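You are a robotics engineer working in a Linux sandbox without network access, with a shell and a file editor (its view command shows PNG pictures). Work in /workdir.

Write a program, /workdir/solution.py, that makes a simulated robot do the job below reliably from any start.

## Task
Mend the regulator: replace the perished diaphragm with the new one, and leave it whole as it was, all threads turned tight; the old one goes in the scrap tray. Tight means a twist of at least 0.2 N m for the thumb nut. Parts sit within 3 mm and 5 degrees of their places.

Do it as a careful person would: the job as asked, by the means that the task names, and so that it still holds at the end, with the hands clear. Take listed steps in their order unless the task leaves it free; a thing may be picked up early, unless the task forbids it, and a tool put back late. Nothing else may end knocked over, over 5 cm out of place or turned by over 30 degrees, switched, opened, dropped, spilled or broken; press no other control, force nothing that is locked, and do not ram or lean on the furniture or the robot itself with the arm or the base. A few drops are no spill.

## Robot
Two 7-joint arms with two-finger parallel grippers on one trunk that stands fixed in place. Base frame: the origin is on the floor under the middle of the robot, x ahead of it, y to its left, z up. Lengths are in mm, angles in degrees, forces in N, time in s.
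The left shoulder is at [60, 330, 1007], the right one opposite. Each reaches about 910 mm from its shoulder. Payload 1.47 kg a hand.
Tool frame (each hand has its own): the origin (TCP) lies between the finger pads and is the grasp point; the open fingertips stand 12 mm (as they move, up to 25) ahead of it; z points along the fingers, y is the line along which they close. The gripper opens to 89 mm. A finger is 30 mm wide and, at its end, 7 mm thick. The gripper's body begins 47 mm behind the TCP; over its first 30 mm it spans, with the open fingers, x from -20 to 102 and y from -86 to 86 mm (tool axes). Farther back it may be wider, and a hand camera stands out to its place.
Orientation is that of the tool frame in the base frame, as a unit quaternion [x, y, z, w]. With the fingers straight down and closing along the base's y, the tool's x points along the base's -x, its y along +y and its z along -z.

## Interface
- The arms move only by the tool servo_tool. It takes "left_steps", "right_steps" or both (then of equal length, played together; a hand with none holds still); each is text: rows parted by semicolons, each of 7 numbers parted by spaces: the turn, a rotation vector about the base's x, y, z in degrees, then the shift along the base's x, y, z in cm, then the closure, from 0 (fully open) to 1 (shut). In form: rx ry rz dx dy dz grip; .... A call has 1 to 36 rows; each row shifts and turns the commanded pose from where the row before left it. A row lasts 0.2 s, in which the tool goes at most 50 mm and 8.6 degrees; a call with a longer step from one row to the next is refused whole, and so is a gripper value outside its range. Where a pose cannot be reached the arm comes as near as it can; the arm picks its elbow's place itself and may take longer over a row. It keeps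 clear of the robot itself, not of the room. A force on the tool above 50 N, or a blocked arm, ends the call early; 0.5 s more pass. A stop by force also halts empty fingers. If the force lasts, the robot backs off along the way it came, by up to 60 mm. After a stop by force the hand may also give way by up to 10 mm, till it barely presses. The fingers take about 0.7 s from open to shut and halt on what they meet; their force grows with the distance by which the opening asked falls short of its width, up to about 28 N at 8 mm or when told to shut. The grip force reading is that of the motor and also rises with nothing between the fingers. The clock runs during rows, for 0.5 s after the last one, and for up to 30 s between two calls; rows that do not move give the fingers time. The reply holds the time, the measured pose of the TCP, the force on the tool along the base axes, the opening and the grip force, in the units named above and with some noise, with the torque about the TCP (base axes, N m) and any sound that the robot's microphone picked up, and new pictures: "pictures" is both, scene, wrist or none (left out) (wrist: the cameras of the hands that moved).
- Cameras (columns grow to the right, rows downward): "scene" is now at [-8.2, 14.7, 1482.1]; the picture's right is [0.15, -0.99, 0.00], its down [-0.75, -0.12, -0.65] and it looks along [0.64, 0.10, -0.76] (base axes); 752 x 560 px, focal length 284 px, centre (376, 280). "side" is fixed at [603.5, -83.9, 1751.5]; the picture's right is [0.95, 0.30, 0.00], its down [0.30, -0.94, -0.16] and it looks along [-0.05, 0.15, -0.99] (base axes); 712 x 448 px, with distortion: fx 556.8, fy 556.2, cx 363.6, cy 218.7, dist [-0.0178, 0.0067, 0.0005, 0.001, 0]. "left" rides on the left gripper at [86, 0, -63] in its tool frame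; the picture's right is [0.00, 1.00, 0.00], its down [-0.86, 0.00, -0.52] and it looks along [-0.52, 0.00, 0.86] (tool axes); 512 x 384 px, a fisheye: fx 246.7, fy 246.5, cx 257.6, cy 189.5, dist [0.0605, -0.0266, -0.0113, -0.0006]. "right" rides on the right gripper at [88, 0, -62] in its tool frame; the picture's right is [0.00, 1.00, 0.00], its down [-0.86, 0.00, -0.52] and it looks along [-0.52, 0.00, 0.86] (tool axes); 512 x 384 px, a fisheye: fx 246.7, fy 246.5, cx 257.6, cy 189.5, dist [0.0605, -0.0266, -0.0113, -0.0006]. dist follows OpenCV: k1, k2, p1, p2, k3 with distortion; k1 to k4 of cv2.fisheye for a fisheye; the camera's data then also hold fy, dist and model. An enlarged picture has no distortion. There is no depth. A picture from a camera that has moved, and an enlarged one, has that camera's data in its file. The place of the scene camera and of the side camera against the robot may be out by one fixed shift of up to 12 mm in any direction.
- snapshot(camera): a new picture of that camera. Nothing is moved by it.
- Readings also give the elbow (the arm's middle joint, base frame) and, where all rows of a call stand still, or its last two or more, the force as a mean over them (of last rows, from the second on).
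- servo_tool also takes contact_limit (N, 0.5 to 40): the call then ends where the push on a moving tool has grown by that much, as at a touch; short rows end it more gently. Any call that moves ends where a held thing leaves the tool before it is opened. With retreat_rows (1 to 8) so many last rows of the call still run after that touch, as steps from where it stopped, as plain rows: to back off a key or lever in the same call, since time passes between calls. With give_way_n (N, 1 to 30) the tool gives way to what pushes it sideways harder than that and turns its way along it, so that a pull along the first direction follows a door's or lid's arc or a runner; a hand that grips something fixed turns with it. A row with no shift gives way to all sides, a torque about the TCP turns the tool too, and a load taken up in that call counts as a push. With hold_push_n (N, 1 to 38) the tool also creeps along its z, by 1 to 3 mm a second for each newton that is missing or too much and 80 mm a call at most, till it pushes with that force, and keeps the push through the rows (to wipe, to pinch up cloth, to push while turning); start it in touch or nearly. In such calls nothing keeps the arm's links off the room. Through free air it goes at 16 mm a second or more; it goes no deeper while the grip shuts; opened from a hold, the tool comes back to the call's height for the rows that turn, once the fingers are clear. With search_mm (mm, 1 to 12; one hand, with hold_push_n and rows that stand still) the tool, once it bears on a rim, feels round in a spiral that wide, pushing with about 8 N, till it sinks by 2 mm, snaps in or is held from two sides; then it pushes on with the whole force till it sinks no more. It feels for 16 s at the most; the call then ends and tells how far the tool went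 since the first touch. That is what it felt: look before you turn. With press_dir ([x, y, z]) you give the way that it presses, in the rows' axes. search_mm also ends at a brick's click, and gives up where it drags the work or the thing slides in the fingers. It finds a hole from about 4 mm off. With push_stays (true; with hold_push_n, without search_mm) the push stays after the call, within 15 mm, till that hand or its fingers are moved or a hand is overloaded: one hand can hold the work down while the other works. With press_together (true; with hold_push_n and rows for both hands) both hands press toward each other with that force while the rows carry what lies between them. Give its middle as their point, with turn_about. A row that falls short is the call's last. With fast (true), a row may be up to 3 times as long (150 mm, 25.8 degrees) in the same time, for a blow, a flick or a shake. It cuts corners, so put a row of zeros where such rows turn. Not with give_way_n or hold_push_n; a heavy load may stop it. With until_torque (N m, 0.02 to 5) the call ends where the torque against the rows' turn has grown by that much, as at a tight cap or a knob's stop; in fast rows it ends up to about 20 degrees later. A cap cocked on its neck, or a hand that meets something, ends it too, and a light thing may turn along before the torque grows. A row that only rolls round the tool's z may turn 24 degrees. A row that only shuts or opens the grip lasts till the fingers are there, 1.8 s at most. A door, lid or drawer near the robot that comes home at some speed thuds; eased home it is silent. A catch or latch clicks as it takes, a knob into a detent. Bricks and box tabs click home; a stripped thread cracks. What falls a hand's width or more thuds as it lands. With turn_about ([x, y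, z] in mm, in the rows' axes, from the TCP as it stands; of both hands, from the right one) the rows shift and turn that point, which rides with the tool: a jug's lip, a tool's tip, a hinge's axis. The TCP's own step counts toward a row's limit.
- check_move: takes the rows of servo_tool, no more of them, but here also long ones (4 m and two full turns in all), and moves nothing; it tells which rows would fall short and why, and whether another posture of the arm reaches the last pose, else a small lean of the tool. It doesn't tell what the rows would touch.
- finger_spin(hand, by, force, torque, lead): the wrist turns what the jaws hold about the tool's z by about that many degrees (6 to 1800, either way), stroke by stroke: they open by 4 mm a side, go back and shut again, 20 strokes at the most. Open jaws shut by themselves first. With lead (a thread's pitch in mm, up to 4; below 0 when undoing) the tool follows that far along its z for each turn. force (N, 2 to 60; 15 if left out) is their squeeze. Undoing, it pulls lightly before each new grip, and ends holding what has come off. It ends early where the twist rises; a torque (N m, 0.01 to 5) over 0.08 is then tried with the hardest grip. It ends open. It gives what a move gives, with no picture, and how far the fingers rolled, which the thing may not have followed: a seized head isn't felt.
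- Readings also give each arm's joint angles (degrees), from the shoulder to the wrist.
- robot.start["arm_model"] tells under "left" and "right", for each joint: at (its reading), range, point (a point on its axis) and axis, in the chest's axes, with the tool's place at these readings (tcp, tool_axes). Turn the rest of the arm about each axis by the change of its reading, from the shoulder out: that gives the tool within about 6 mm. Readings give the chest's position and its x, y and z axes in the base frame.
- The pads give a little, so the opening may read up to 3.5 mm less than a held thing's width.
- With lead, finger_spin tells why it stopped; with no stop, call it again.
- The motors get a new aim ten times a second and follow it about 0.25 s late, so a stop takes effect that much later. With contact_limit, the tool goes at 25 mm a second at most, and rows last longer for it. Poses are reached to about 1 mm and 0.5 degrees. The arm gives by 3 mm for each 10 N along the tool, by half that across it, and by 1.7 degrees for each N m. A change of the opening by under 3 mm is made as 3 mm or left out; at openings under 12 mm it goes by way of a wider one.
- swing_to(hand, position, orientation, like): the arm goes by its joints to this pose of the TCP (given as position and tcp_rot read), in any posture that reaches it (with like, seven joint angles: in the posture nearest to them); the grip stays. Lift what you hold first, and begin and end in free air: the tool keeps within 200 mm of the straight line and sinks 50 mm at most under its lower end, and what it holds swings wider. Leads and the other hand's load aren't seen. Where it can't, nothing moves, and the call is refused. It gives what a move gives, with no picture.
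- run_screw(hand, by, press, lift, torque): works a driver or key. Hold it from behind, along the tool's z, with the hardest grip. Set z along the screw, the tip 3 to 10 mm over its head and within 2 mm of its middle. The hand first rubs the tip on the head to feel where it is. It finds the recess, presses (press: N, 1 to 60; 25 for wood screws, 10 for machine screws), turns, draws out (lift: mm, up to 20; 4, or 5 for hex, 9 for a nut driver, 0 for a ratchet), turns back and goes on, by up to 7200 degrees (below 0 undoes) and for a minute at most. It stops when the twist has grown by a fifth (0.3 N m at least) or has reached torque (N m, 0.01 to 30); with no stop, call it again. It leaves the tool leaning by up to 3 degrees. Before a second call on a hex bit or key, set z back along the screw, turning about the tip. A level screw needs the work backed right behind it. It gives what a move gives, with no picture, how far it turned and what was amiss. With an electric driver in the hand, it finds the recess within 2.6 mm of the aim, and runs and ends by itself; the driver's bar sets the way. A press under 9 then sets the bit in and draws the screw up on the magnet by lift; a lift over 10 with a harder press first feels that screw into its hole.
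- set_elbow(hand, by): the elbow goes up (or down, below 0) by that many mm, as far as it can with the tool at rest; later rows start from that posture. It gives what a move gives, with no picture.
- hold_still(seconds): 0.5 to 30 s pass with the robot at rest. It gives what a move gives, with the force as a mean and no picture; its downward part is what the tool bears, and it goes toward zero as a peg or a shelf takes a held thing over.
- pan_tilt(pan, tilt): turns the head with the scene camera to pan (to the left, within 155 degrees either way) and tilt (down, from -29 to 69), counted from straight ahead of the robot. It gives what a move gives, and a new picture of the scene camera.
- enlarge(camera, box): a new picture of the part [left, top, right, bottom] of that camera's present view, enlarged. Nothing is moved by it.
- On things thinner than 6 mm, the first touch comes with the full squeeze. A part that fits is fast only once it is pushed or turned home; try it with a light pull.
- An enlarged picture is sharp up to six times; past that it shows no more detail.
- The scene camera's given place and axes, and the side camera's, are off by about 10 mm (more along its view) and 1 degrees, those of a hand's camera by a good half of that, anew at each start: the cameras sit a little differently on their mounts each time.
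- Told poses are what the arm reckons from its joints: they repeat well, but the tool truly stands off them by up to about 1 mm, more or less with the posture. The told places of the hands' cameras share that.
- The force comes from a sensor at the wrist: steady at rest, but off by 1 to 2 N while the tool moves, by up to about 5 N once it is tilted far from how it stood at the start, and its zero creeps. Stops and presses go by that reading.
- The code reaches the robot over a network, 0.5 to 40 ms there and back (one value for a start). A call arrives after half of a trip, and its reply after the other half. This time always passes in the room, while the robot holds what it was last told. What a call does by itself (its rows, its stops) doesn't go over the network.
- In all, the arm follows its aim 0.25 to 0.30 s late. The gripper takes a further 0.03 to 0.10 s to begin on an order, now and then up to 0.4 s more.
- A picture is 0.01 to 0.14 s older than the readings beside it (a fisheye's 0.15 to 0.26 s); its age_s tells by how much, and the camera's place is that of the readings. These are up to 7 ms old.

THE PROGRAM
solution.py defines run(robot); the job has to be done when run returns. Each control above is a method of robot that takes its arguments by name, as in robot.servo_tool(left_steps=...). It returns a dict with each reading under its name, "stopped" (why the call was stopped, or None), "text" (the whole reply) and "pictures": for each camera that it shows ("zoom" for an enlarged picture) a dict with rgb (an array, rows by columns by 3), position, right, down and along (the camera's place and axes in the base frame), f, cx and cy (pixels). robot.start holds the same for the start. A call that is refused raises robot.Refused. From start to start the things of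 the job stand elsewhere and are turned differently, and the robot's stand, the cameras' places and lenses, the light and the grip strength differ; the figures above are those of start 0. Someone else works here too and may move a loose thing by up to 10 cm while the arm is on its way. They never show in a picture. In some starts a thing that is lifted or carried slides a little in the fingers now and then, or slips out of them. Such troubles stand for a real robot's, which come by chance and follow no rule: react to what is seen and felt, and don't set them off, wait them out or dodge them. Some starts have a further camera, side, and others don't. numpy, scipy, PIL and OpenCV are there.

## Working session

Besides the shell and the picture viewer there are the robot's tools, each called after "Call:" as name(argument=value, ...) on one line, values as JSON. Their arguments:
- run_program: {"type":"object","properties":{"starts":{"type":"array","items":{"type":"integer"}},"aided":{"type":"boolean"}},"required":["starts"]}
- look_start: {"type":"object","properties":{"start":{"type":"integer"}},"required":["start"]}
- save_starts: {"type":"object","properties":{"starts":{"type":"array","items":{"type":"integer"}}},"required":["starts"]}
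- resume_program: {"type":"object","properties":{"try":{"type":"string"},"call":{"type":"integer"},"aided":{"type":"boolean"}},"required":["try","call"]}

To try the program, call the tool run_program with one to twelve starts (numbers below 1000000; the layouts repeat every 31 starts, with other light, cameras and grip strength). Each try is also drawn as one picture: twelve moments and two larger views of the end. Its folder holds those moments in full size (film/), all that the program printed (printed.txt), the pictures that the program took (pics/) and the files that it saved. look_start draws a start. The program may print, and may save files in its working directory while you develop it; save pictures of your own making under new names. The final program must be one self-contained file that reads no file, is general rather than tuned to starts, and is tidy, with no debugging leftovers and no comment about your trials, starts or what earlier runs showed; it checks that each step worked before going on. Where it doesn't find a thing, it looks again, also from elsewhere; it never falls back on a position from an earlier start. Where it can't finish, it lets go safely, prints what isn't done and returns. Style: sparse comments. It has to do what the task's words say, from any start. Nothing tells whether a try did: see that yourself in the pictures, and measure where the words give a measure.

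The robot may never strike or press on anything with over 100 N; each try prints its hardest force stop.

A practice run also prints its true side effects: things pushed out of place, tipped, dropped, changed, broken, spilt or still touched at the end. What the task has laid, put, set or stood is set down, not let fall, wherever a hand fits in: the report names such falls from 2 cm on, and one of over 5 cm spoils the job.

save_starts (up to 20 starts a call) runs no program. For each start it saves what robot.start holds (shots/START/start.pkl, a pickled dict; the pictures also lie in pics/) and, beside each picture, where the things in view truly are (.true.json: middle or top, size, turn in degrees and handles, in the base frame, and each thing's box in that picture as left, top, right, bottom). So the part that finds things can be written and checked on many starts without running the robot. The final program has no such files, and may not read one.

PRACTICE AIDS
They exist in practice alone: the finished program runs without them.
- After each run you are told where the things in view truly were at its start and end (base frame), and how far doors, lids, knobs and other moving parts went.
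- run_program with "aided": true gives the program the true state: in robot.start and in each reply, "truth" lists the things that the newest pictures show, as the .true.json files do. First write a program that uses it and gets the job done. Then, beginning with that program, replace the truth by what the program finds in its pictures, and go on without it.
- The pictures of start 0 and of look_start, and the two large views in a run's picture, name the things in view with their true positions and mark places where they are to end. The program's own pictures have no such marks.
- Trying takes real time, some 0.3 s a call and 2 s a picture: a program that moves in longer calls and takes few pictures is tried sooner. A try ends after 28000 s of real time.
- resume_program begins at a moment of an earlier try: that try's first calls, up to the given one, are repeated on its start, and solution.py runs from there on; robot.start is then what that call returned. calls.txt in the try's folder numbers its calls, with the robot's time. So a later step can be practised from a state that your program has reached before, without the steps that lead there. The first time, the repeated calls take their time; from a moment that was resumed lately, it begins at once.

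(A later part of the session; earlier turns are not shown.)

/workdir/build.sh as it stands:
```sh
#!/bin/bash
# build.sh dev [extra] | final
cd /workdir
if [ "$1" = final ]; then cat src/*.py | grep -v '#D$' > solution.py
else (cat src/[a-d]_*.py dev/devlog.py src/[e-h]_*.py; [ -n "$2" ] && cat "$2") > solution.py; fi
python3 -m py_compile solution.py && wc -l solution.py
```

```bash
cd /workdir; cat src/f_find.py src/g_hand.py
```

```text
class Finder(Workplace):
    """Moves the cameras about and finds the things."""

    def __init__(self, robot):
        super().__init__()
        self.robot = robot
        self.arms = [Arm(robot, 'left'), Arm(robot, 'right')]
        self.active = None
        self.sides = cycle([(150, 40), (60, 170), (130, 30), (90, 200)])

    def regroup(self, arm):
        """Brings the arm to a well-stretched posture over the bench."""
        if arm.aim[2, 3] < self.clear + 55:
            arm.move(arm.raised(arm.aim, self.clear + 60))
        arm.swing(hand_pose((NOMINAL_SEAT[0] - 60, 150 * arm.sign, self.clear + 60), 75 * arm.sign), WORK_POSTURE)

    def stow(self):
        if self.active:
            self.regroup(self.active)
            self.active.rest()
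            self.active = None

    def use(self, arm):
        if self.active is not arm:
            self.stow()
            self.active = arm
            self.regroup(arm)

    def arm_near(self, point):
        if self.active and apart(point, self.active.shoulder) < 660:
            return self.active
        return min(self.arms, key=lambda arm: apart(point, arm.shoulder))

    def overlook(self, arm, point, height, yaw=75, lead=45, opening=FULL_WIDTH):
        """Brings the hand over the point and that far past it, but never far behind the regulator."""
        self.use(arm)
        tcp = np.array([*point[:2], height]) + lead * heading(yaw * arm.sign)
        tcp[:2] = np.clip(tcp[:2], (500, -600), place_of(self.seat)[:2] + (30, WORK_AREA[1, 1]))
        arm.travel(arm.drawn_in(hand_pose(tcp, yaw * arm.sign), 12), self.clear, opening)

    def overview(self, arm, y):
        """A wide picture of the bench from the front."""
        self.overlook(arm, (self.seat[0, 3] - 90, y), self.clear + 70, 30, 0)
        return arm.look()

    def survey(self):
        """A picture of the bench from the head."""
        self.stow()
        whole = View(self.robot.pan_tilt(pan=0, tilt=48)['pictures']['scene'])
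        corners = [(x, y, self.bench) for x in (470, 850) for y in (-560, 560)]
        pixels = np.clip(whole.pixels(corners), 0, whole.rgb.shape[1::-1])
        frame = [int(v) for v in (*pixels.min(0), *pixels.max(0))]
        return View(self.robot.enlarge(camera='scene', box=frame)['pictures']['zoom'])

    def masked(self, view, part):
        """The view, blind to other things of the part's colour."""
        if part in (self.old, self.tray):
            view.lookalikes.add(self.cards())
        for other in self.others(part):
            if other.tints.keys() == part.tints.keys():
                view.lookalikes.add(other.shape, other.at)
        return view

    def candidates(self, view, part, centre, half):
        """Rough poses of the part; what shows in front of the regulator is taken to lie on it."""
        if part in self.nuts:
            view.lookalikes.add(PIPES, self.seat)
        body = Shape().add(BODY, self.seat)
        for at in sightings(self.masked(view, part), part, centre, half):
            if centre[2] < self.bench + 1:
                ray = (view.eye - part.middle(at)) / (view.eye - part.middle(at))[2] * np.arange(0, 80, 2)[:, None]
                at = shifted(at, ray[np.flatnonzero(body.gaps(place_of(at) + ray) < 6).max(initial=0)])
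            if self.in_work_area(place_of(at)) and not (part is self.tray and self.on_regulator(at)):
                yield at

    def search(self, part, level):
        """Yields rough poses of the part, looking from the head and then from the hands."""
        yield from self.candidates(self.survey(), part, np.array([600, 0, level]), 520)
        for y, from_front in ((200, True), (-200, True), (-60, False), (60, False), (-400, True)):
            point = np.array([self.seat[0, 3], self.seat[1, 3] + y, level])
            arm = self.arm_near(point)
            if from_front:
                view = self.overview(arm, point[1])
            else:
                self.overlook(arm, point, self.clear + 60)
                view = arm.look()
            yield from self.candidates(view, part, point, 260)

    def see(self, arm, part, guess):
        """The part's pose from where the hand is, if it still lies much as guessed; else None."""
        view = arm.look(part.middle(guess), 2 * part.radius + 45)
        standing = tilt_of(guess) < 1
        spin = 0 if part.is_round or not standing else 3
        at, support = locate(view, part.shape if standing else part.all_round, guess, (4, 4, 2, 0, 0, spin),
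                             yaws=range(-16, 17, 4) if spin else (0,))
        share = colour_share(view, part, at)
        DEV.log('  see', part.name, DEV.show(at), round(support, 2), round(share, 2), DEV.true(part, at))  #D
        ray, drop = part.middle(at) - view.eye, guess[2, 3] - at[2, 3]
        if support < (0.55 if standing else 0.42) or share < 0.5 or abs(drop) > (3.5 if standing else 6):
            return None
        return shifted(at, ray / ray[2] * drop)

    def examine(self, part, rough):
        """The part's pose near a rough one, however it lies, from two sides; or None."""
        point = part.middle(rough)
        arm, views = self.arm_near(point), []
        for yaw in next(self.sides):
            self.overlook(arm, point, self.clear + part.radius / 2, yaw, 0)
            views.append(self.masked(arm.look(point, 2 * part.radius + 110), part))
        at, support = best_pose(views, part, rough)
        DEV.log('  examine', part.name, DEV.show(at), round(support, 2), DEV.true(part, at)); DEV.case(self, part, rough, views)  #D
        twins = [other for other in self.others(part) if other.shape is part.shape]
        if (support < (0.62 if part in self.nuts else 0.45)
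                or any(np.linalg.norm(other.middle() - part.middle(at)) < 10 for other in twins)
                or PIPES.gap(apply(inverse(self.seat), [part.middle(at)])) < 0):
            return None
        return self.at_rest(part, at)

    def find(self, part):
        """Looks for the part round its last place, then everywhere."""
        def places():
            if part.at is not None:
                if self.on_regulator(part.at):
                    yield part.at
                point = self.on_bench(place_of(part.at))
                arm = self.arm_near(point)
                self.overlook(arm, point, self.clear + 60)
                yield from self.candidates(arm.look(), part, point, 200)
            if part is self.old:
                yield shifted(self.tray.at, UP * TRAY_FLOOR)
                yield shifted(self.seat, UP * -RECESS_DEPTH)
            yield from self.search(part, self.bench)

        part.astray = True
        for place in places():
            at = self.examine(part, place)
            if at is not None:
                part.at, part.astray = at, False
                return
        raise Trouble(f'the {part.name} was not found')

    def see_regulator(self, arm, guess):
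        """The whole regulator in one picture of the hand camera, which may be uncalibrated."""
        view = arm.look(place_of(guess), 240)
        for rough in sightings(view, self.cover, place_of(guess), 40)[:1]:
            rough = flat(place_of(rough), yaw_of(guess) + wrap(yaw_of(rough) - yaw_of(guess), 180))
            at, support = locate(view, WHOLE, rough, (5, 5, 8, 0, 0, 3), 12, range(-16, 17, 8), range(-12, 13, 4))
            DEV.log('  regulator', arm.side, DEV.show(at), round(support, 2))  #D
            if support > 0.45:
                return view, at
        return view, None

    def calibrate(self, arm, guess):
        """Finds the regulator and the camera's true mount together, from several sides."""
        views, poses = [], []
        arm.mount = np.eye(4)
        for yaw, height in ((85, 58), (30, 28), (90, 3), (140, 28), (195, 33), (165, 48), (110, 43), (50, 48)):
            self.overlook(arm, place_of(guess), self.clear + height, yaw, opening=70)
            view, at = self.see_regulator(arm, guess)
            if at is not None:
                views.append(view)
                poses.append(at)
                guess = flat((*place_of(at)[:2], guess[2, 3]), yaw_of(at))
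            if len(views) == 5 or not views and yaw == 30:
                break
        if len(views) < 3:
            return False
        equations = np.vstack([np.c_[view.told[:3, :3], -np.eye(3)] for view in views] + [0.05 * np.eye(3, 6)])
        solved = np.linalg.lstsq(equations, np.r_[-np.ravel([place_of(at) for at in poses]), 0, 0, 0], rcond=None)[0]
        seat, mount = flat(solved[3:], np.median([yaw_of(at) for at in poses])), pose(solved[:3])
        height = self.feel_seat(arm, seat) if all(a.seat is None for a in self.arms) else self.seat[2, 3]
        rise = UP * (height - seat[2, 3])
        for view in views:
            view.mount = mount @ pose(view.told[:3, :3].T @ rise)
        seat, support = fit(WHOLE, shifted(seat, rise), views, (5, 5, 0, 0, 0, 2), (2.5, 1.2, 0.7, 0.7),
                            mount_freedom=(5, 5, 5, 0.7, 0.7, 0.7))
        DEV.log('calibrated', arm.side, DEV.show(seat), round(support, 2), len(views), place_of(views[0].mount).round(1), DEV.true(self.cover, seat))  #D
        if support > 0.4:
            arm.seat, arm.mount = seat, views[0].mount
        return support > 0.4

    def feel_seat(self, arm, seat):
        """Touches the top of the cover, since pictures from above leave its height open."""
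        top = place_of(seat) + UP * (self.cover.height + tip_ahead(0))
        arm.travel(arm.drawn_in(hand_pose(top + UP * 25, arm.yaw_along(yaw_of(seat)))), self.clear, 0.)
        if not arm.feel(shifted(arm.aim, UP * -50)):
            raise Trouble('the cover was not felt where it was seen')
        height = arm.at[2, 3] - self.cover.height - tip_ahead(0)
        arm.move(shifted(arm.aim, UP * 20))
        return height

    def get_bearings(self):
        self.stow()
        for arm in self.arms:
            arm.seat = None
            arm.rest()
        for rough in self.search(self.cover, self.seat[2, 3]):
            first = self.arm_near(place_of(rough))
            self.seat = flat((*place_of(rough)[:2], self.seat[2, 3]), 90)
            if self.calibrate(first, rough):
                break
        else:
            self.seat = flat(NOMINAL_SEAT, 90)
            raise Trouble('the regulator was not found')
        self.seat = first.seat
        second = self.arms[1 - self.arms.index(first)]
        if not self.calibrate(second, self.seat):
            raise Trouble(f'the {second.side} hand camera could not be calibrated')
        for part in (*self.nuts, self.cover, self.old):
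            part.at, part.undisturbed = self.home(part, first), True


class Handler(Finder):
    """Takes parts and leaves them."""

    def fitters(self, part):
        """The arms that can put the part in its home, the best first."""
        tool = hand_pose(apply(self.home(part, self.arms[0]), UP * (part.hold + 25)), 0)
        nearest = sorted(self.arms, key=lambda arm: apart(place_of(tool), arm.shoulder))
        return list(part.axes) or [arm for arm in nearest if arm.reaches(tool, 3)] or nearest[:1]

    def free_spot(self, arm, part, in_hand, width, takers=()):
        """A tool pose that leaves the part on bare bench near by, if possible where one of the takers can get it."""
        view = self.overview(arm, self.seat[1, 3])
        cell = 5.
        points = grid(self.on_bench(place_of(self.seat)), 350, cell)
        bare = disc_mean(view.tinted(points, bench=1), 0, 2) > 0.5
        gap = cv2.distanceTransform(bare.astype(np.uint8), cv2.DIST_L2, 5) * cell
        if not part.is_round:
            along = np.round(25 * heading(yaw_of(self.seat))[:2] / cell).astype(int)
            gap = np.min([np.roll(gap, k * along, (0, 1)) for k in (-1, 0, 1)], 0) - 10
        cost = np.linalg.norm(points - self.on_bench(place_of(part.at)), axis=2) - 3 * np.minimum(gap, 70)
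        usable = (gap > 36) & (points[..., 0] < self.seat[0, 3] + 10) & (points[..., 0] > 500)
        spots = points[usable][np.argsort(cost[usable])]
        for taker, fuss in [(taker, 6) for taker in sorted(takers, key=lambda taker: taker is not arm)] + [(arm, 20)]:
            distance = np.max([np.linalg.norm((spots - user.shoulder)[:, :2], axis=1) for user in (arm, taker)], 0)
            for point in spots[distance < 690][:1200:3]:
                spot = flat(point, yaw_of(self.seat))
                tool = self.placing(arm, part, spot, in_hand, width)
                later = tool is not None and self.grasp(taker, part, spot, square=True)
                if later and later.cost < fuss + 8 * len(part.tried):
                    return tool
        raise Trouble(f'there is no free place for the {part.name}')

    def approach(self, arm, part, grasp):
        """Brings the open fingers round the part after a last look; returns the tool pose."""
        self.use(arm)
        arm.travel(backed_off(grasp.tool, part.height + 14), self.clear, grasp.width + 12)
        part.astray = True
        at = self.see(arm, part, part.at)
        if at is None:
            raise Trouble(f'the {part.name} is no longer where it was')
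        tool, part.at = at @ inverse(part.at) @ grasp.tool, at
        part.tried.append(tool)
        arm.move(backed_off(tool, part.height + 4))
        arm.feel(tool, 4, 5)
        if np.linalg.norm(place_of(arm.at) - place_of(tool)) > 3.5:
            raise Trouble(f'the fingers met something on the way to the {part.name}')
        arm.in_hand = inverse(arm.at) @ at
        if part.undisturbed and part in self.nuts:
            part.homes[arm] = self.see_in_hand(arm, part)
        return tool

    def pick(self, arm, part, grasp):
        DEV.log('pick', part.name, arm.side, DEV.tool(grasp.tool), grasp[1:])  #D
        tool = self.approach(arm, part, grasp)
        part.undisturbed = False
        arm.jaws(0.)
        if not grasp.width - (4 if grasp.width == part.width else 14) < arm.width < grasp.width + 2.5:
            raise Trouble(f'the {part.name} is not between the fingers')
        if part in self.nuts and self.on_stud(part.at):
            self.unscrew(arm, part, tool)
            arm.in_hand = hand_pose(UP * part.hold, 0)
        arm.held, arm.held_width, part.astray, part.tried = part, arm.width, False, []
        arm.move(arm.drawn_in(shifted(arm.aim, UP * 20), -3), step=5)

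    def unscrew(self, arm, nut, tool):
        """Turns the nut, with a light pull toward the end of the thread, till it comes away."""
        travel = max(self.seat[2, 3] + STUD_TOP - 3 - nut.at[2, 3], 0)
        for count in range(int(4 * travel / PITCH) + 16):
            rise = min(count * PITCH / 4, travel)
            level = shifted(tool, UP * rise)
            end = shifted(turned(level, UP * 45), UP * (4 if rise > travel - 2.5 else 0.5))
            if not arm.stroke(turned(level, UP * -45), end, nut.width + 7, 22.6):
                raise Trouble(f'turning the nut was {arm.stopped}')
            DEV.log('    stroke', count, round(arm.at[2, 3] - level[2, 3], 1), DEV.hand(arm))  #D
            if arm.width < nut.width - 4:
                raise Trouble('the nut is no longer between the fingers')
            if arm.at[2, 3] - level[2, 3] > 2.7 and not arm.feel(shifted(arm.aim, UP * 4), 4):
                DEV.log('free after', count + 1, DEV.hand(arm))  #D
                return
            tool = arm.eased(tool)
            if apart(place_of(tool), place_of(self.home(nut, arm))) < 6:
                nut.axes[arm] = place_of(tool)[:2]
        raise Trouble('the nut does not come off')

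    def see_in_hand(self, arm, part):
        """The part's pose between the fingers, which must still be near the one it was gripped in."""
        guess = arm.at @ arm.in_hand
        view = arm.look(part.middle(guess), 2 * part.radius + 30)
        if part.is_round:
            guess = turned(guess, UP * (hand_yaw(arm.at) - yaw_of(guess)))
        # Rubber is squeezed out of shape, so its size in the picture does not tell its distance.
        shape, depth = (part.shape.narrowed(0.86), 0) if part.soft else (part.shape, 1.5)
        spin, yaws = (0, (0,)) if part.is_round else (4, range(-12, 13, 4))
        at, support = locate(view, shape, guess, (3, 3, depth, 0, 0, spin), 8, yaws=yaws)
        shift = place_of(inverse(arm.at) @ at) - place_of(arm.in_hand)
        DEV.log('  in hand', part.name, DEV.rel(arm, at), round(support, 2), shift.round(1), DEV.true(part, at))  #D
        if support < 0.5 or (np.abs(shift) > (2, 4, 2.2)).any():
            raise Trouble(f'the {part.name} has shifted between the fingers')
        return at

    def release(self, arm, part):
        part.astray = True
        arm.jaws(arm.held_width + 13)
        arm.move(backed_off(arm.aim, part.height + 14), step=10)

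    def confirm(self, arm, part, expected, tolerance):
        """Checks that the part just left by the hand sits as expected."""
        part.at, part.astray = expected, True
        at = self.see(arm, part, expected)
        if at is None or np.linalg.norm(place_of(at) - place_of(expected)) > tolerance:
            raise Trouble(f'the {part.name} does not sit as it should')
        part.at, part.astray = at, False

    def set_down(self, arm, part, tool):
        arm.travel(shifted(tool, UP * 35), self.clear)
        arm.move(shifted(tool, UP * 20))
        touched = arm.feel(shifted(tool, UP * -10))
        DEV.log('set down', part.name, DEV.hand(arm), touched, round(arm.at[2, 3] - tool[2, 3], 1))  #D
        if not touched or arm.at[2, 3] > tool[2, 3] + 14:
            raise Trouble(f'the {part.name} did not come to rest at the height expected')
        part.at = self.at_rest(part, tool @ arm.in_hand)
        self.release(arm, part)
        if tilt_of(tool) > 172 and tilt_of(part.at) < 1:
            self.confirm(arm, part, part.at, 12)

    def park(self, part, takers):
        """Moves the part to a free place on the bench, and sets it as nearly upright as can be."""
        grasps = {arm: self.grasp(arm, part, part.at) for arm in self.arms}
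        able = [arm for arm in self.arms if grasps[arm]]
        if not able:
            part.astray = True
            raise Trouble(f'no hand can get at the {part.name}')
        arm = min(able, key=lambda arm: grasps[arm].cost + 0.05 * apart(place_of(part.at), arm.shoulder))
        grasp = grasps[arm]
        tool = self.free_spot(arm, part, inverse(grasp.tool) @ part.at, grasp.width, takers)
        spot = self.at_rest(part, tool @ inverse(grasp.tool) @ part.at)
        self.pick(arm, part, grasp)
        if grasp.square:
            spot = flat(self.on_bench(part.middle(spot)), yaw_of(spot))
            exact = self.placing(arm, part, spot, arm.in_hand, grasp.width)
            tool = tool if exact is None else exact
        self.set_down(arm, part, tool)

    def fetch(self, part, users):
        """Returns one of these arms holding the part squarely, by way of the bench if need be."""
        for _ in range(5):
            if part.astray:
                self.find(part)
            for arm in users:
                grasp = tilt_of(part.at) < 1 and self.grasp(arm, part, part.at, square=True)
                if grasp:
                    self.pick(arm, part, grasp)
                    return arm
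            self.park(part, users)
        raise Trouble(f'the {part.name} cannot be got hold of')

    def let_go(self):
        """Leaves the hands empty and above the work."""
        arm = self.active
        if arm is None:
            return
        part = arm.held
        if not part and arm.aim[2, 3] < self.clear - 2:
            arm.jaws(max(arm.width + 8 * (arm.opening < 5), 20))
        self.regroup(arm)
        if part:
            part.at = arm.at @ arm.in_hand
            self.set_down(arm, part, self.free_spot(arm, part, arm.in_hand, round(arm.held_width)))
```

```bash
cd /workdir; cat src/h_job.py dev/devlog.py; cat dev/lg; ls runs
```

```text
TORQUES = (0.33, 0.33, 0.28, 0.24)
TRIES = 9


class Job(Handler):
    def tool_for(self, arm, part, at):
        """The tool pose that puts the held part there, turned whichever way suits the wrist."""
        yaw = yaw_of(self.seat) if part.is_round else hand_yaw(at @ inverse(arm.in_hand))
        tool = hand_pose((0, 0, 0), arm.yaw_along(yaw))
        return shifted(tool, place_of(at) - apply(tool, place_of(arm.in_hand)))

    def lower_into_place(self, part, rim, depth):
        """Fetches the part and lowers it past a rim that high, till it is at most depth over its home."""
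        arm = self.fetch(part, self.fitters(part))
        home = self.home(part, arm)
        arm.travel(shifted(self.tool_for(arm, part, home), UP * (rim + 14)), self.clear)
        for _ in range(2):
            arm.in_hand = inverse(arm.at) @ self.see_in_hand(arm, part)
            if arm not in part.homes:
                # The jaws centre the part; the camera's own error cancels only against a home that it measured.
                arm.in_hand[1, 3] = 0
            tool = self.tool_for(arm, part, home)
            arm.move(shifted(tool, UP * (rim + 8)))
            arm.settle(shifted(tool, UP * (rim + 3)))
            arm.feel(shifted(arm.aim, UP * -(rim + 7)), 4)
            DEV.log('lower', part.name, (place_of(arm.at) - place_of(tool)).round(1), DEV.hand(arm))  #D
            for options in ({}, {'search_mm': 3}):
                if arm.at[2, 3] - tool[2, 3] > depth:
                    arm.press(7, **options)
                    DEV.log('searched', options, part.name, (place_of(arm.at) - place_of(tool)).round(1), DEV.hand(arm))  #D
            if arm.at[2, 3] - tool[2, 3] < depth:
                return arm, tool
            arm.move(shifted(tool, UP * (rim + 14)), step=5)
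        raise Trouble(f'the {part.name} did not go into its place')

    def nut_grip(self, arm, nut):
        x, y, z = apply(self.home(nut, arm), UP * nut.hold)
        return hand_pose((*nut.axes.get(arm, (x, y)), z), arm.yaw_along(yaw_of(self.seat)))

    def run_down(self, nut):
        """Starts the nut on its stud and turns it till it bears; returns the arm."""
        arm, tool = self.lower_into_place(nut, STUD_TOP - FLANGE, 7.2)
        pressed = shifted(tool, UP * (arm.at[2, 3] - tool[2, 3] - 2.5))
        grip = self.nut_grip(arm, nut)
        arm.follow(arm.line([pressed, *(turned(pressed, UP * k, place_of(grip)) for k in (45, -45))], 2, 15))
        arm.held, nut.at, nut.astray = None, shifted(self.home(nut, arm), UP * 4), True
        for count in range(1, 40):
            level = shifted(grip, UP * max(6 - count * PITCH / 4, 0))
            end = shifted(turned(level, UP * -45), UP * (-3 if count < 4 else -0.5))
            turns_freely = arm.stroke(turned(level, UP * 45), end, nut.width + 7, 15, until_torque=0.15)
            DEV.log('    stroke', count, DEV.hand(arm))  #D
            if arm.width < nut.width - 4:
                raise Trouble('the nut is no longer between the fingers')
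            if not turns_freely:
                DEV.log('run down after', count, DEV.hand(arm))  #D
                if count < 16:
                    raise Trouble('the nut binds before it is down')
                return arm
            grip = arm.eased(grip)
            nut.axes[arm] = place_of(grip)[:2]
        raise Trouble('the nut does not take the thread')

    def tighten(self, arm, nut):
        """Turns the nut till it resists with well over the twist asked for."""
        tool = self.nut_grip(arm, nut)
        for torque in TORQUES:
            arm.follow(arm.regrip(turned(tool, UP * 25), nut.width + 7))
            arm.follow(arm.line([turned(tool, UP * -35)], 5, 3), until_torque=torque)
            DEV.log('tight', torque, DEV.hand(arm), arm.stopped[:50])  #D
            if 'torque' in arm.stopped and arm.width > nut.width - 4:
                break
        else:
            raise Trouble('the nut does not come tight')
        arm.jaws(nut.width + 7)
        arm.move(tool, shifted(tool, UP * 25), step=10)
        self.confirm(arm, nut, self.home(nut, arm), 2.5)

    def take_stock(self):
        for part in (self.tray, self.new):
            if part.at is None:
                self.find(part)

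    def take_off(self, part):
        for _ in range(5):
            if part.astray:
                self.find(part)
            if tilt_of(part.at) < 1 and part.at[2, 3] < self.bench + 3:
                return
            self.park(part, self.fitters(part))
        raise Trouble(f'the {part.name} cannot be stood on the bench')

    def scrap(self):
        old, tray = self.old, self.tray
        for part in (tray, old):
            if part.astray:
                self.find(part)
        if self.in_tray(old.at):
            return
        arm = self.fetch(old, [min(self.arms, key=lambda arm: apart(place_of(tray.at), arm.shoulder))])
        self.overlook(arm, place_of(tray.at), self.clear + 30)
        at = self.see(arm, tray, tray.at)
        tool = at is not None and self.placing(arm, old, shifted(at, UP * TRAY_FLOOR), arm.in_hand, old.width)
        if at is None or tool is None:
            tray.astray = True
            raise Trouble('the scrap tray is no longer where it was')
        tray.at = at
        self.set_down(arm, old, tool)

    def fit_part(self, part, rim):
        arm, _ = self.lower_into_place(part, rim, 2.5)
        part.at = self.home(part, arm)
        self.release(arm, part)
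        self.confirm(arm, part, part.at, 2.7)

    def screw_on(self, nut):
        self.tighten(self.run_down(nut), nut)

    def check_tight(self, nut):
        arm = self.fitters(nut)[0]
        self.use(arm)
        tool = self.nut_grip(arm, nut)
        arm.travel(shifted(tool, UP * 22), self.clear, nut.width + 12)
        if arm.feel(tool, 4, 5) and arm.at[2, 3] > tool[2, 3] + 2.5:
            raise Trouble('the fingers met something on the way to the nut')
        self.tighten(arm, nut)

    def attempt(self, name, step):
        for count in range(TRIES):
            try:
                if count:
                    self.let_go()
                step()
                return True
            except (Trouble, self.robot.Refused) as trouble:
                print(f'While {name}: {trouble}.')
                DEV.trouble(self)  #D
        return False

    def steps(self):
        first, second = self.nuts
        return [('finding the regulator', self.get_bearings),
                ('finding the tray and the new diaphragm', self.take_stock),
                ('taking off the first nut', lambda: self.take_off(first)),
                ('taking off the second nut', lambda: self.take_off(second)),
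                ('taking off the cover', lambda: self.take_off(self.cover)),
                ('scrapping the old diaphragm', self.scrap),
                ('fitting the new diaphragm', lambda: self.fit_part(self.new, RECESS_DEPTH)),
                ('fitting the cover', lambda: self.fit_part(self.cover, STUD_TOP)),
                ('fitting the first nut', lambda: self.screw_on(first)),
                ('fitting the second nut', lambda: self.screw_on(second)),
                ('checking that the second nut is tight', lambda: self.check_tight(second)),
                ('checking that the first nut is tight', lambda: self.check_tight(first))]

    def do(self, steps):
        undone = []
        for index, (name, step) in enumerate(steps):
            DEV.log('==', name); DEV.save(self)  #D
            if not self.attempt(name, step):
                self.attempt('letting go', self.let_go)
                undone.append(name)
                if step != self.scrap or self.old.undisturbed:
                    undone += [later for later, _ in steps[index + 1:]]
                    break
        self.attempt('clearing the hands', self.stow)
        if undone:
            print(f'Not done: {", ".join(undone)}.')
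        DEV.end()  #D


def run(robot):
    robot = DEV.wrap(robot)  #D
    job = Job(robot)
    job.do(job.steps())

import pickle, sys
np.set_printoptions(suppress=True, linewidth=200)
class Proxy:
    def __init__(self, robot):
        self._r = robot; self.start = robot.start; self.Refused = robot.Refused
    def __getattr__(self, name):
        f = getattr(self._r, name)
        def call(**k):
            DEV.n += 1
            if DEV.hook: DEV.hook(name, k)
            r = f(**k); DEV.reply(r); return r
        return call
class Dev:
    hook = None; t = 0; elbow = 0; truth = []; seen = set(); n = 0; pics = {}; r = {}
    def wrap(self, robot):
        return Proxy(robot)
    def reply(self, r):
        if r.get('truth'): self.truth = r['truth']
        if 'left_elbow' not in r: return
        self.t = r['time']; self.elbow = max(self.elbow, r['left_elbow'][1]); self.r = r
        keys = ('time', 'left_', 'right_', 'chest', 'head', 'right joints', 'left joints', 'hardest', 'stops so far')
        x = ' | '.join(l for l in r['text'].split('\n') if not l.startswith(keys))
        if x and self.t > 0 and not r.get('pictures'): self.log('    reply:', x[:260])
        for k in ('leant', 'thud', 'crack'):
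            if k in x and k not in self.seen: self.seen.add(k); print('NOTE t=%.0f' % self.t, x[:100])
    def picture(self, arm, view):
        view.meta = dict(n=self.n, mount=arm.mount, tool=arm.at, width=arm.width, side=arm.side, truth=self.truth, key=(tuple(view.picture['position']), view.picture['f'], view.picture['cx']))
        self.pics[self.n] = view.meta
        pickle.dump(self.pics, open('pics.pkl', 'wb'))
    def case(self, job, part, rough, views):
        pickle.dump(dict(part=job.things.index(part), rough=rough, seat=job.seat, things=[(p.at, p.astray) for p in job.things],
                         views=[(v.meta, {**v.picture, 'rgb': cv2.imencode('.png', v.rgb)[1]}) for v in views]), open('case_%03d.pkl' % self.n, 'wb'))
    def tool(self, m):
        return '%s y%.0f lean %.0f roll %.0f' % (place_of(m).round(1), hand_yaw(m), math.degrees(math.asin(m[2, 0])), math.degrees(math.asin(m[2, 1])))
    def true(self, part, at):
        key = {'old diaphragm': 'perished'}.get(part.name, part.name.split()[0])
        ts = self.truth['things'] if isinstance(self.truth, dict) else self.truth
        c = apply(at, UP * part.height / 2)
        ts = [t for t in ts if key in t['name'] and 'centre' in t]
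        if not ts: return ''
        t = min(ts, key=lambda t: np.linalg.norm(t['centre'] - c))
        return '| err %s true yaw %s tilt %s' % ((c - t['centre']).round(1), t['yaw'], t['tilt'])
    def log(self, *a):
        with open('log.txt', 'a') as f: print('%5.0f #%d' % (self.t, self.n), *a, file=f)
    def show(self, m):
        return '%s y%.1f t%.1f' % (place_of(m).round(1), yaw_of(m), tilt_of(m))
    def hand(self, arm):
        r = self.r
        return '%s y%.1f t%.1f w%.1f f%s tq%s' % (place_of(arm.at).round(1), hand_yaw(arm.at), 180 - tilt_of(arm.at), arm.width, r.get(arm.side + '_force'), r.get(arm.side + '_wrist_torque'))
    def rel(self, arm, at):
        g = inverse(arm.at) @ at
        return '%s tilt %s yaw %.1f w%.1f' % (place_of(g).round(2), np.degrees(g[:2, 2]).round(1), wrap(yaw_of(at) - hand_yaw(arm.at), 180), arm.width)
    def trouble(self, job):
        self.log('TROUBLE', sys.exc_info()[1]); self.save(job)
    def save(self, job):
        ps = {k: {a: b for a, b in vars(p).items() if a in ('at', 'astray', 'undisturbed', 'tried')} for k, p in enumerate(job.things)}
        for k, p in enumerate(job.things):
            ps[k]['homes'] = {a.side: h for a, h in p.homes.items()}; ps[k]['axes'] = {a.side: h for a, h in p.axes.items()}
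        arms = [{**{k: v for k, v in vars(a).items() if k not in ('robot', 'held', 'lens')}, 'lens': {**a.lens, 'rgb': a.lens['rgb'].shape},
                 'held': job.things.index(a.held) if a.held else None} for a in job.arms]
        pickle.dump(dict(parts=ps, arms=arms, seat=job.seat, active=job.arms.index(job.active) if job.active else None, n=self.n, t=self.t), open('state_%03d.pkl' % self.n, 'wb'))
    def restore(self, robot, s):
        robot = Proxy(robot); self.n = s['n']
        real = Arm.__init__; Arm.__init__ = lambda *a: None
        job = Job(robot); Arm.__init__ = real
        for a, d in zip(job.arms, s['arms']):
            vars(a).update(d); a.robot = robot; a.lens = {**d['lens'], 'rgb': np.zeros(d['lens']['rgb'], np.uint8)}
            a.held = None if d['held'] is None else job.things[d['held']]
        for k, p in enumerate(job.things):
            d = s['parts'][k]
            vars(p).update({a: d[a] for a in ('at', 'astray', 'undisturbed', 'tried')})
            p.homes.update({a: d['homes'][a.side] for a in job.arms if a.side in d['homes']})
            p.axes.update({a: d['axes'][a.side] for a in job.arms if a.side in d['axes']})
        job.seat = s['seat']; job.active = None if s['active'] is None else job.arms[s['active']]
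        return job
    def end(self):
        self.log('end; max left elbow y', self.elbow)
DEV = Dev()
#!/bin/bash
# lg RUN from to
grep -v 'stroke\|force on the tool changed\|hypoth' /workdir/runs/$1/log.txt | awk -F'#' -v a=${2:-0} -v b=${3:-99999} '{split($2,x," "); if (x[1]>=a && x[1]<=b) print}' | sed 's/np.int64//; s/np.True_/T/; s/np.False_/F/; s/np.float64//; s/true yaw/ty/' | cut -c1-${W:-190}
001_start0
003_start0
004_start0
005_start0
006_start0
007_start0
008_start0
009_start0
010_start0
011_start0
012_start0
012_start1
012_start2
012_start3
012_start4
012_start5
013_start0
013_start1
013_start10
013_start13
013_start15
013_start2
013_start3
013_start4
013_start5
013_start6
013_start8
013_start9
014_start0
014_start1
014_start2
014_start6
015_start13
015_start2
016_start1
016_start10
016_start14
016_start15
016_start2
016_start6
017_start2
018_start10
018_start15
018_start2
018_start6
019_start0
020_start10
020_start15
020_start2
020_start6
021_start1
021_start2
021_start3
021_start4
021_start5
021_start7
021_start8
021_start9
022_start9
023_start9
024_start0
024_start1
024_start11
024_start12
024_start13
024_start14
024_start33
024_start37
024_start41
024_start9
025_start0
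025_start14
025_start31
025_start32
025_start34
025_start35
025_start36
025_start38
025_start39
025_start40
```

```bash
cd /workdir; ./build.sh dev
```

```text
1533 solution.py
```

Call:
run_program(starts=[34,39,42,43,44,45,46,63,64,65], aided=true)

```text
start 34: the program ran to its end; ended at 799 s after 328 calls; force stops 0; side effects: none; picture: runs/026_start34/film.png
truly, at the start (base frame, mm): new diaphragm middle [626.0, -127.0, 751.0], turned 99.0 degrees; regulator cover middle [655.0, 30.0, 814.0], turned -90.0 degrees; thumb nut middle [655.0, 74.0, 816.0], turned -90.0 degrees; thumb nut middle [655.0, -14.0, 816.0], turned -90.0 degrees; scrap top [655.0, 300.0, 744.0], turned -90.0 degrees; scrap tray middle [655.0, 300.0, 754.0], turned -90.0 degrees
truly, at the end (base frame, mm): new diaphragm middle [655.0, 29.0, 806.0], turned 103.0 degrees; regulator cover middle [656.0, 29.0, 814.0], turned -90.0 degrees; thumb nut middle [655.0, 74.0, 816.0], turned -64.0 degrees; thumb nut middle [655.0, -14.0, 816.0], turned -150.0 degrees; perished diaphragm middle [656.0, 300.0, 755.0], turned -89.0 degrees; scrap top [655.0, 300.0, 744.0], turned -90.0 degrees

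start 39: the program ran to its end; ended at 1003 s after 425 calls; force stops 0; side effects: none; picture: runs/026_start39/film.png
truly, at the start (base frame, mm): new diaphragm middle [658.0, -162.0, 751.0], turned 103.0 degrees; regulator cover middle [655.0, -20.0, 814.0], turned -90.0 degrees; thumb nut middle [655.0, 24.0, 816.0], turned -90.0 degrees; thumb nut middle [655.0, -64.0, 816.0], turned -90.0 degrees; scrap top [655.0, 250.0, 744.0], turned -90.0 degrees; scrap tray middle [655.0, 250.0, 754.0], turned -90.0 degrees; regulator leaflet middle [853.0, 246.0, 873.0], turned -85.0 degrees
truly, at the end (base frame, mm): new diaphragm middle [655.0, -20.0, 806.0], turned 103.0 degrees; regulator cover middle [655.0, -20.0, 814.0], turned -90.0 degrees; thumb nut middle [655.0, 24.0, 816.0], turned -78.0 degrees; thumb nut middle [655.0, -64.0, 816.0], turned -8.0 degrees; perished diaphragm middle [656.0, 250.0, 755.0], turned -89.0 degrees; scrap top [655.0, 250.0, 744.0], turned -90.0 degrees
While fitting the second nut: the thumb nut slipped out of the fingers.
While fitting the second nut: the thumb nut slipped out of the fingers.
While fitting the second nut: the thumb nut slipped out of the fingers.
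While fitting the second nut: the thumb nut slipped out of the fingers.

start 42: the program ran to its end; ended at 793 s after 326 calls; force stops 0; side effects: none; picture: runs/026_start42/film.png
truly, at the start (base frame, mm): new diaphragm middle [646.0, -216.0, 751.0], turned 128.0 degrees; regulator cover middle [655.0, -20.0, 814.0], turned -90.0 degrees; thumb nut middle [655.0, 24.0, 816.0], turned -90.0 degrees; thumb nut middle [655.0, -64.0, 816.0], turned -90.0 degrees; scrap top [655.0, 250.0, 744.0], turned -90.0 degrees
truly, at the end (base frame, mm): new diaphragm middle [655.0, -20.0, 806.0], turned 128.0 degrees; regulator cover middle [655.0, -20.0, 814.0], turned -90.0 degrees; thumb nut middle [655.0, 24.0, 816.0], turned -75.0 degrees; thumb nut middle [655.0, -64.0, 816.0], turned -45.0 degrees; perished diaphragm middle [655.0, 250.0, 755.0], turned -90.0 degrees; scrap top [655.0, 250.0, 744.0], turned -90.0 degrees

start 43: the program ran to its end; ended at 830 s after 345 calls; force stops 0; side effects: none; picture: runs/026_start43/film.png
truly, at the start (base frame, mm): new diaphragm middle [659.0, -186.0, 751.0], turned 79.0 degrees; regulator cover middle [655.0, -20.0, 814.0], turned -90.0 degrees; thumb nut middle [655.0, 24.0, 816.0], turned -90.0 degrees; thumb nut middle [655.0, -64.0, 816.0], turned -90.0 degrees; scrap top [655.0, 250.0, 744.0], turned -90.0 degrees; scrap tray middle [655.0, 250.0, 754.0], turned -90.0 degrees
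truly, at the end (base frame, mm): new diaphragm middle [655.0, -20.0, 806.0], turned 79.0 degrees; regulator cover middle [655.0, -20.0, 814.0], turned -90.0 degrees; thumb nut middle [655.0, 24.0, 816.0], turned -80.0 degrees; thumb nut middle [655.0, -64.0, 816.0], turned -78.0 degrees; perished diaphragm middle [654.0, 250.0, 755.0], turned -89.0 degrees; scrap top [655.0, 250.0, 744.0], turned -90.0 degrees
While taking off the first nut: the thumb nut slipped out of the fingers.

start 44: the program ran to its end; ended at 767 s after 321 calls; force stops 0; side effects: none; picture: runs/026_start44/film.png
truly, at the start (base frame, mm): new diaphragm middle [641.0, -281.0, 751.0], turned -6.0 degrees; regulator cover middle [655.0, -70.0, 814.0], turned -90.0 degrees; thumb nut middle [655.0, -26.0, 816.0], turned -90.0 degrees; thumb nut middle [655.0, -114.0, 816.0], turned -90.0 degrees; scrap top [655.0, 200.0, 744.0], turned -90.0 degrees; scrap tray middle [655.0, 200.0, 754.0], turned -90.0 degrees
truly, at the end (base frame, mm): new diaphragm middle [656.0, -70.0, 806.0], turned -6.0 degrees; regulator cover middle [655.0, -70.0, 814.0], turned -91.0 degrees; thumb nut middle [655.0, -26.0, 816.0], turned -75.0 degrees; thumb nut middle [655.0, -114.0, 816.0], turned -76.0 degrees; perished diaphragm middle [654.0, 200.0, 755.0], turned -97.0 degrees; scrap top [655.0, 200.0, 744.0], turned -90.0 degrees

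start 45: the program ran to its end; ended at 777 s after 330 calls; force stops 0; side effects: none; picture: runs/026_start45/film.png
truly, at the start (base frame, mm): new diaphragm middle [727.0, -198.0, 751.0], turned -78.0 degrees; regulator cover middle [655.0, -20.0, 814.0], turned -90.0 degrees; thumb nut middle [655.0, 24.0, 816.0], turned -90.0 degrees; thumb nut middle [655.0, -64.0, 816.0], turned -90.0 degrees; scrap top [655.0, 250.0, 744.0], turned -90.0 degrees; scrap tray middle [655.0, 250.0, 754.0], turned -90.0 degrees
truly, at the end (base frame, mm): new diaphragm middle [655.0, -20.0, 806.0], turned -138.0 degrees; regulator cover middle [655.0, -21.0, 814.0], turned -90.0 degrees; thumb nut middle [655.0, 24.0, 816.0], turned -79.0 degrees; thumb nut middle [655.0, -64.0, 816.0], turned -79.0 degrees; perished diaphragm middle [655.0, 250.0, 755.0], turned -89.0 degrees; scrap top [655.0, 250.0, 744.0], turned -90.0 degrees

start 46: the program ran to its end; ended at 1041 s after 448 calls; force stops 0; side effects: none; picture: runs/026_start46/film.png
truly, at the start (base frame, mm): new diaphragm middle [601.0, -419.0, 751.0], turned -113.0 degrees; regulator cover middle [655.0, -70.0, 814.0], turned -90.0 degrees; thumb nut middle [655.0, -26.0, 816.0], turned -90.0 degrees; thumb nut middle [655.0, -114.0, 816.0], turned -90.0 degrees; scrap top [655.0, 200.0, 744.0], turned -90.0 degrees; scrap tray middle [655.0, 200.0, 754.0], turned -90.0 degrees
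truly, at the end (base frame, mm): new diaphragm middle [655.0, -70.0, 806.0], turned -113.0 degrees; regulator cover middle [656.0, -71.0, 814.0], turned -90.0 degrees; thumb nut middle [655.0, -26.0, 816.0], turned -62.0 degrees; thumb nut middle [655.0, -114.0, 816.0], turned -80.0 degrees; perished diaphragm middle [654.0, 201.0, 755.0], turned -84.0 degrees; scrap top [655.0, 200.0, 744.0], turned -90.0 degrees
While taking off the second nut: the thumb nut slipped out of the fingers.
While taking off the cover: the cover slipped out of the fingers.
While fitting the first nut: the thumb nut slipped out of the fingers.
While fitting the first nut: the thumb nut slipped out of the fingers.
NOTE t=693 heard: thud | stopped in row 9 (left hand): the held thing left the tool; the commanded pose is now 
While fitting the first nut: the thumb nut slipped out of the fingers.

start 63: the program ran to its end; ended at 743 s after 313 calls; force stops 0; side effects: none; picture: runs/026_start63/film.png
truly, at the start (base frame, mm): new diaphragm middle [617.0, -86.0, 751.0], turned -117.0 degrees; regulator cover middle [705.0, 80.0, 814.0], turned -90.0 degrees; thumb nut middle [705.0, 124.0, 816.0], turned -90.0 degrees; thumb nut middle [705.0, 36.0, 816.0], turned -90.0 degrees; scrap top [705.0, 350.0, 744.0], turned -90.0 degrees; scrap tray middle [705.0, 350.0, 754.0], turned -90.0 degrees
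truly, at the end (base frame, mm): new diaphragm middle [705.0, 79.0, 806.0], turned -116.0 degrees; regulator cover middle [705.0, 79.0, 814.0], turned -90.0 degrees; thumb nut middle [705.0, 124.0, 816.0], turned -148.0 degrees; thumb nut middle [705.0, 36.0, 816.0], turned -77.0 degrees; perished diaphragm middle [705.0, 349.0, 755.0], turned -89.0 degrees; scrap top [705.0, 350.0, 744.0], turned -90.0 degrees

start 64: the program ran to its end; ended at 867 s after 374 calls; force stops 0; side effects: none; picture: runs/026_start64/film.png
truly, at the start (base frame, mm): new diaphragm middle [744.0, -109.0, 751.0], turned -40.0 degrees; regulator cover middle [655.0, -120.0, 814.0], turned -90.0 degrees; thumb nut middle [655.0, -76.0, 816.0], turned -90.0 degrees; thumb nut middle [655.0, -164.0, 816.0], turned -90.0 degrees; scrap top [655.0, 150.0, 744.0], turned -90.0 degrees; scrap tray middle [655.0, 150.0, 754.0], turned -90.0 degrees; milk bar leaflet middle [896.0, -335.0, 873.0], turned 90.0 degrees
truly, at the end (base frame, mm): new diaphragm middle [655.0, -120.0, 806.0], turned -100.0 degrees; regulator cover middle [656.0, -121.0, 814.0], turned -90.0 degrees; thumb nut middle [655.0, -76.0, 816.0], turned -76.0 degrees; thumb nut middle [655.0, -164.0, 816.0], turned -76.0 degrees; perished diaphragm middle [656.0, 149.0, 755.0], turned -90.0 degrees; scrap top [655.0, 150.0, 744.0], turned -90.0 degrees
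NOTE t=1 the left forearm leant on something, up to 59 N | stopped (left hand): the arm was blocked; the comm
While finding the regulator: the left arm was stopped (left hand): the arm was blocked; the commanded pose is now the measured one.
While finding the regulator: the left arm was stopped (left hand): the arm was blocked (forearm on something outside); the commanded pose is now the measured one.
While scrapping the old diaphragm: the old diaphragm is no longer where it was.

start 65: the program ran to its end; ended at 980 s after 414 calls; force stops 0; side effects: none; picture: runs/026_start65/film.png
truly, at the start (base frame, mm): new diaphragm middle [626.0, -127.0, 751.0], turned 99.0 degrees; regulator cover middle [655.0, 30.0, 814.0], turned -90.0 degrees; thumb nut middle [655.0, 74.0, 816.0], turned -90.0 degrees; thumb nut middle [655.0, -14.0, 816.0], turned -90.0 degrees; scrap top [655.0, 300.0, 744.0], turned -90.0 degrees; scrap tray middle [655.0, 300.0, 754.0], turned -90.0 degrees
truly, at the end (base frame, mm): new diaphragm middle [654.0, 30.0, 806.0], turned 99.0 degrees; regulator cover middle [656.0, 30.0, 814.0], turned -90.0 degrees; thumb nut middle [655.0, 74.0, 816.0], turned 177.0 degrees; thumb nut middle [655.0, -14.0, 816.0], turned -62.0 degrees; perished diaphragm middle [655.0, 300.0, 755.0], turned -89.0 degrees; scrap top [655.0, 300.0, 744.0], turned -90.0 degrees
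While fitting the first nut: the thumb nut slipped out of the fingers.
While fitting the second nut: the thumb nut slipped out of the fingers.
```

```bash
cd /workdir; W=400 dev/lg 026_start64 0 25; head -20 runs/026_start64/calls.txt | cut -c1-500; ls runs/026_start64 runs/026_start64/film | head -60
```

```text
    0 #0 == finding the regulator
    1 #1     reply: the left forearm leant on something, up to 59 N | stopped (left hand): the arm was blocked; the commanded pose is now the measured one
    1 #1 TROUBLE the left arm was stopped (left hand): the arm was blocked; the commanded pose is now the measured one
    3 #2     reply: the left forearm leant on something, up to 47 N | stopped (left hand): the arm was blocked (forearm on something outside); the commanded pose is now the measured one
    3 #2 TROUBLE the left arm was stopped (left hand): the arm was blocked (forearm on something outside); the commanded pose is now the measured one
   13 #9   regulator right [ 657.3 -117.9  802. ] y90.3 t0.0 0.75
   17 #11   regulator right [ 655.  -116.8  802. ] y90.0 t0.0 0.71
   20 #13   regulator right [ 657.8 -118.5  801.9] y90.3 t0.0 0.77
   24 #15   regulator right [ 658.1 -120.5  802. ] y90.3 t0.0 0.71
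   28 #17   regulator right [ 656.4 -122.7  802.1] y90.2 t0.0 0.78
   38 #20 calibrated right [ 655.4 -120.   800. ] y89.5 t0.0 0.72 5 [-2.1  0.2  2.5] | err [0.4 0.  0. ] ty -90.0 tilt 0
1 1.3 s swing_to
2 3.0 s swing_to
3 4.8 s swing_to
4 7.3 s swing_to
5 8.3 s pan_tilt
6 8.3 s enlarge
7 10.6 s swing_to
8 12.6 s servo_tool
9 12.6 s enlarge
10 16.6 s servo_tool
11 16.6 s enlarge
12 20.3 s servo_tool
13 20.4 s enlarge
14 23.9 s servo_tool
15 23.9 s enlarge
16 27.5 s servo_tool
17 27.5 s enlarge
18 33.0 s servo_tool
19 36.7 s servo_tool
20 37.9 s servo_tool
runs/026_start64:
calls.txt
case_044.pkl
case_050.pkl
case_060.pkl
case_073.pkl
case_201.pkl
film
film.png
log.txt
pics
pics.pkl
printed.txt
solution.py
state_000.pkl
state_001.pkl
state_002.pkl
state_034.pkl
state_073.pkl
state_114.pkl
state_156.pkl
state_171.pkl
state_192.pkl
state_216.pkl
state_249.pkl
state_267.pkl
state_313.pkl
state_355.pkl
state_363.pkl

runs/026_start64/film:
00_0s.png
01_39s.png
02_66s.png
03_99s.png
04_144s.png
05_207s.png
06_263s.png
07_371s.png
08_519s.png
09_680s.png
10_756s.png
11_867s.png
```

View /workdir/runs/026_start64/film.png

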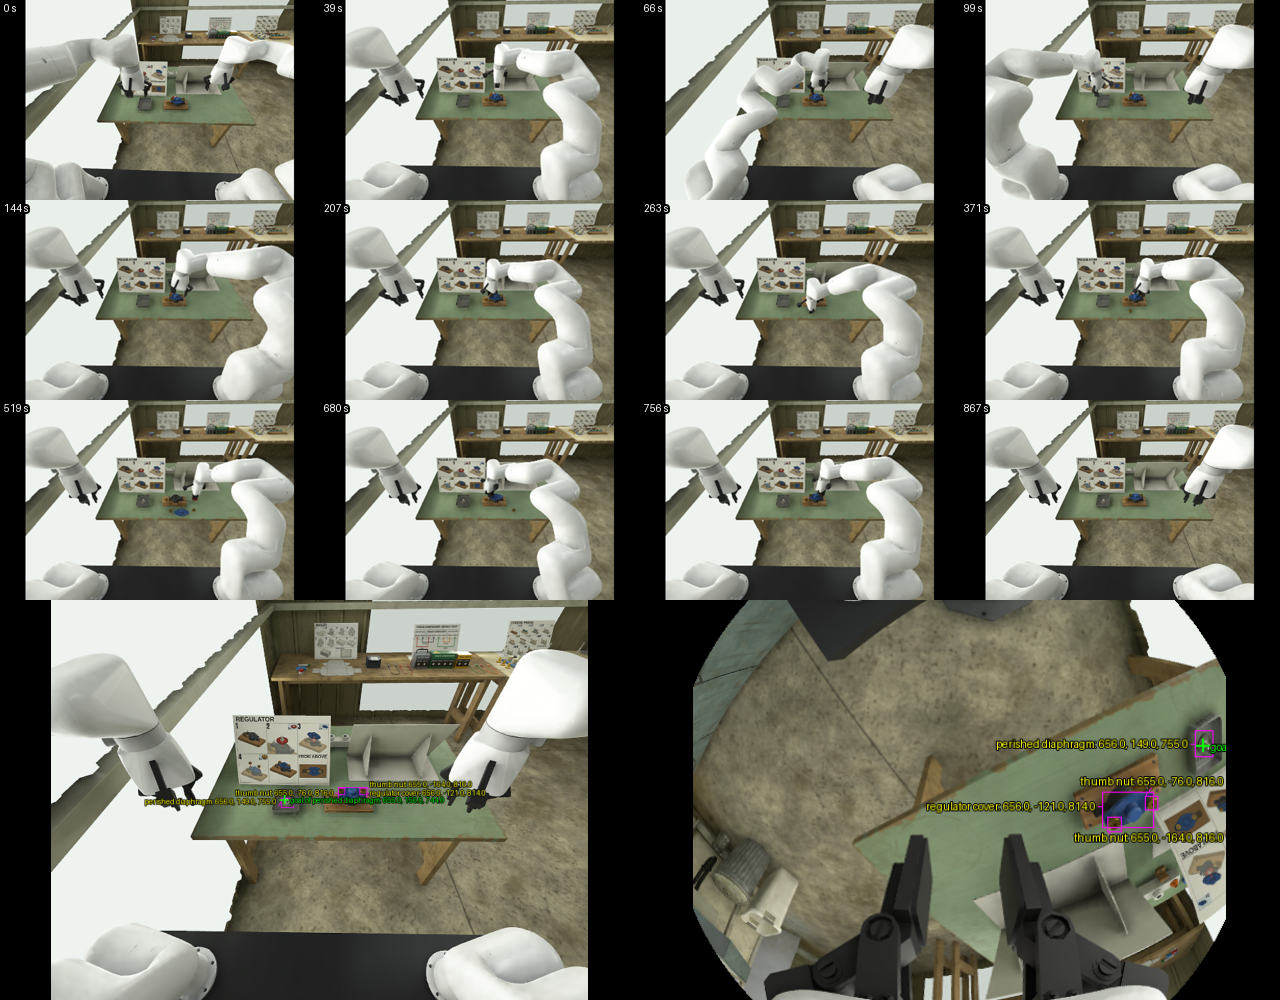

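Call:
save_starts(starts=[64,95,126,157,188,219,250,281,62,63,65,66,67,68,69,70,71,72,73,74])

```text
shots/64: start.pkl, pics/000_scene.true.json, pics/000_right.true.json, pics/000_left.true.json, pics/000_side.true.json
shots/95: start.pkl, pics/000_scene.true.json, pics/000_right.true.json, pics/000_left.true.json, pics/000_side.true.json
shots/126: start.pkl, pics/000_scene.true.json, pics/000_right.true.json, pics/000_left.true.json, pics/000_side.true.json
shots/157: start.pkl, pics/000_scene.true.json, pics/000_right.true.json, pics/000_left.true.json, pics/000_side.true.json
shots/188: start.pkl, pics/000_scene.true.json, pics/000_right.true.json, pics/000_left.true.json, pics/000_side.true.json
shots/219: start.pkl, pics/000_scene.true.json, pics/000_right.true.json, pics/000_left.true.json, pics/000_side.true.json
shots/250: start.pkl, pics/000_scene.true.json, pics/000_right.true.json, pics/000_left.true.json, pics/000_side.true.json
shots/281: start.pkl, pics/000_scene.true.json, pics/000_right.true.json, pics/000_left.true.json, pics/000_side.true.json
shots/62: start.pkl, pics/000_scene.true.json, pics/000_right.true.json, pics/000_left.true.json, pics/000_side.true.json
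shots/63: start.pkl, pics/000_scene.true.json, pics/000_right.true.json, pics/000_left.true.json, pics/000_side.true.json
shots/65: start.pkl, pics/000_scene.true.json, pics/000_right.true.json, pics/000_left.true.json, pics/000_side.true.json
shots/66: start.pkl, pics/000_scene.true.json, pics/000_right.true.json, pics/000_left.true.json, pics/000_side.true.json
shots/67: start.pkl, pics/000_scene.true.json, pics/000_right.true.json, pics/000_left.true.json, pics/000_side.true.json
shots/68: start.pkl, pics/000_scene.true.json, pics/000_right.true.json, pics/000_left.true.json, pics/000_side.true.json
shots/69: start.pkl, pics/000_scene.true.json, pics/000_right.true.json, pics/000_left.true.json, pics/000_side.true.json
shots/70: start.pkl, pics/000_scene.true.json, pics/000_right.true.json, pics/000_left.true.json, pics/000_side.true.json
shots/71: start.pkl, pics/000_scene.true.json, pics/000_right.true.json, pics/000_left.true.json, pics/000_side.true.json
shots/72: start.pkl, pics/000_scene.true.json, pics/000_right.true.json, pics/000_left.true.json, pics/000_side.true.json
shots/73: start.pkl, pics/000_scene.true.json, pics/000_right.true.json, pics/000_left.true.json, pics/000_side.true.json
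shots/74: start.pkl, pics/000_scene.true.json, pics/000_right.true.json, pics/000_left.true.json, pics/000_side.true.json
```

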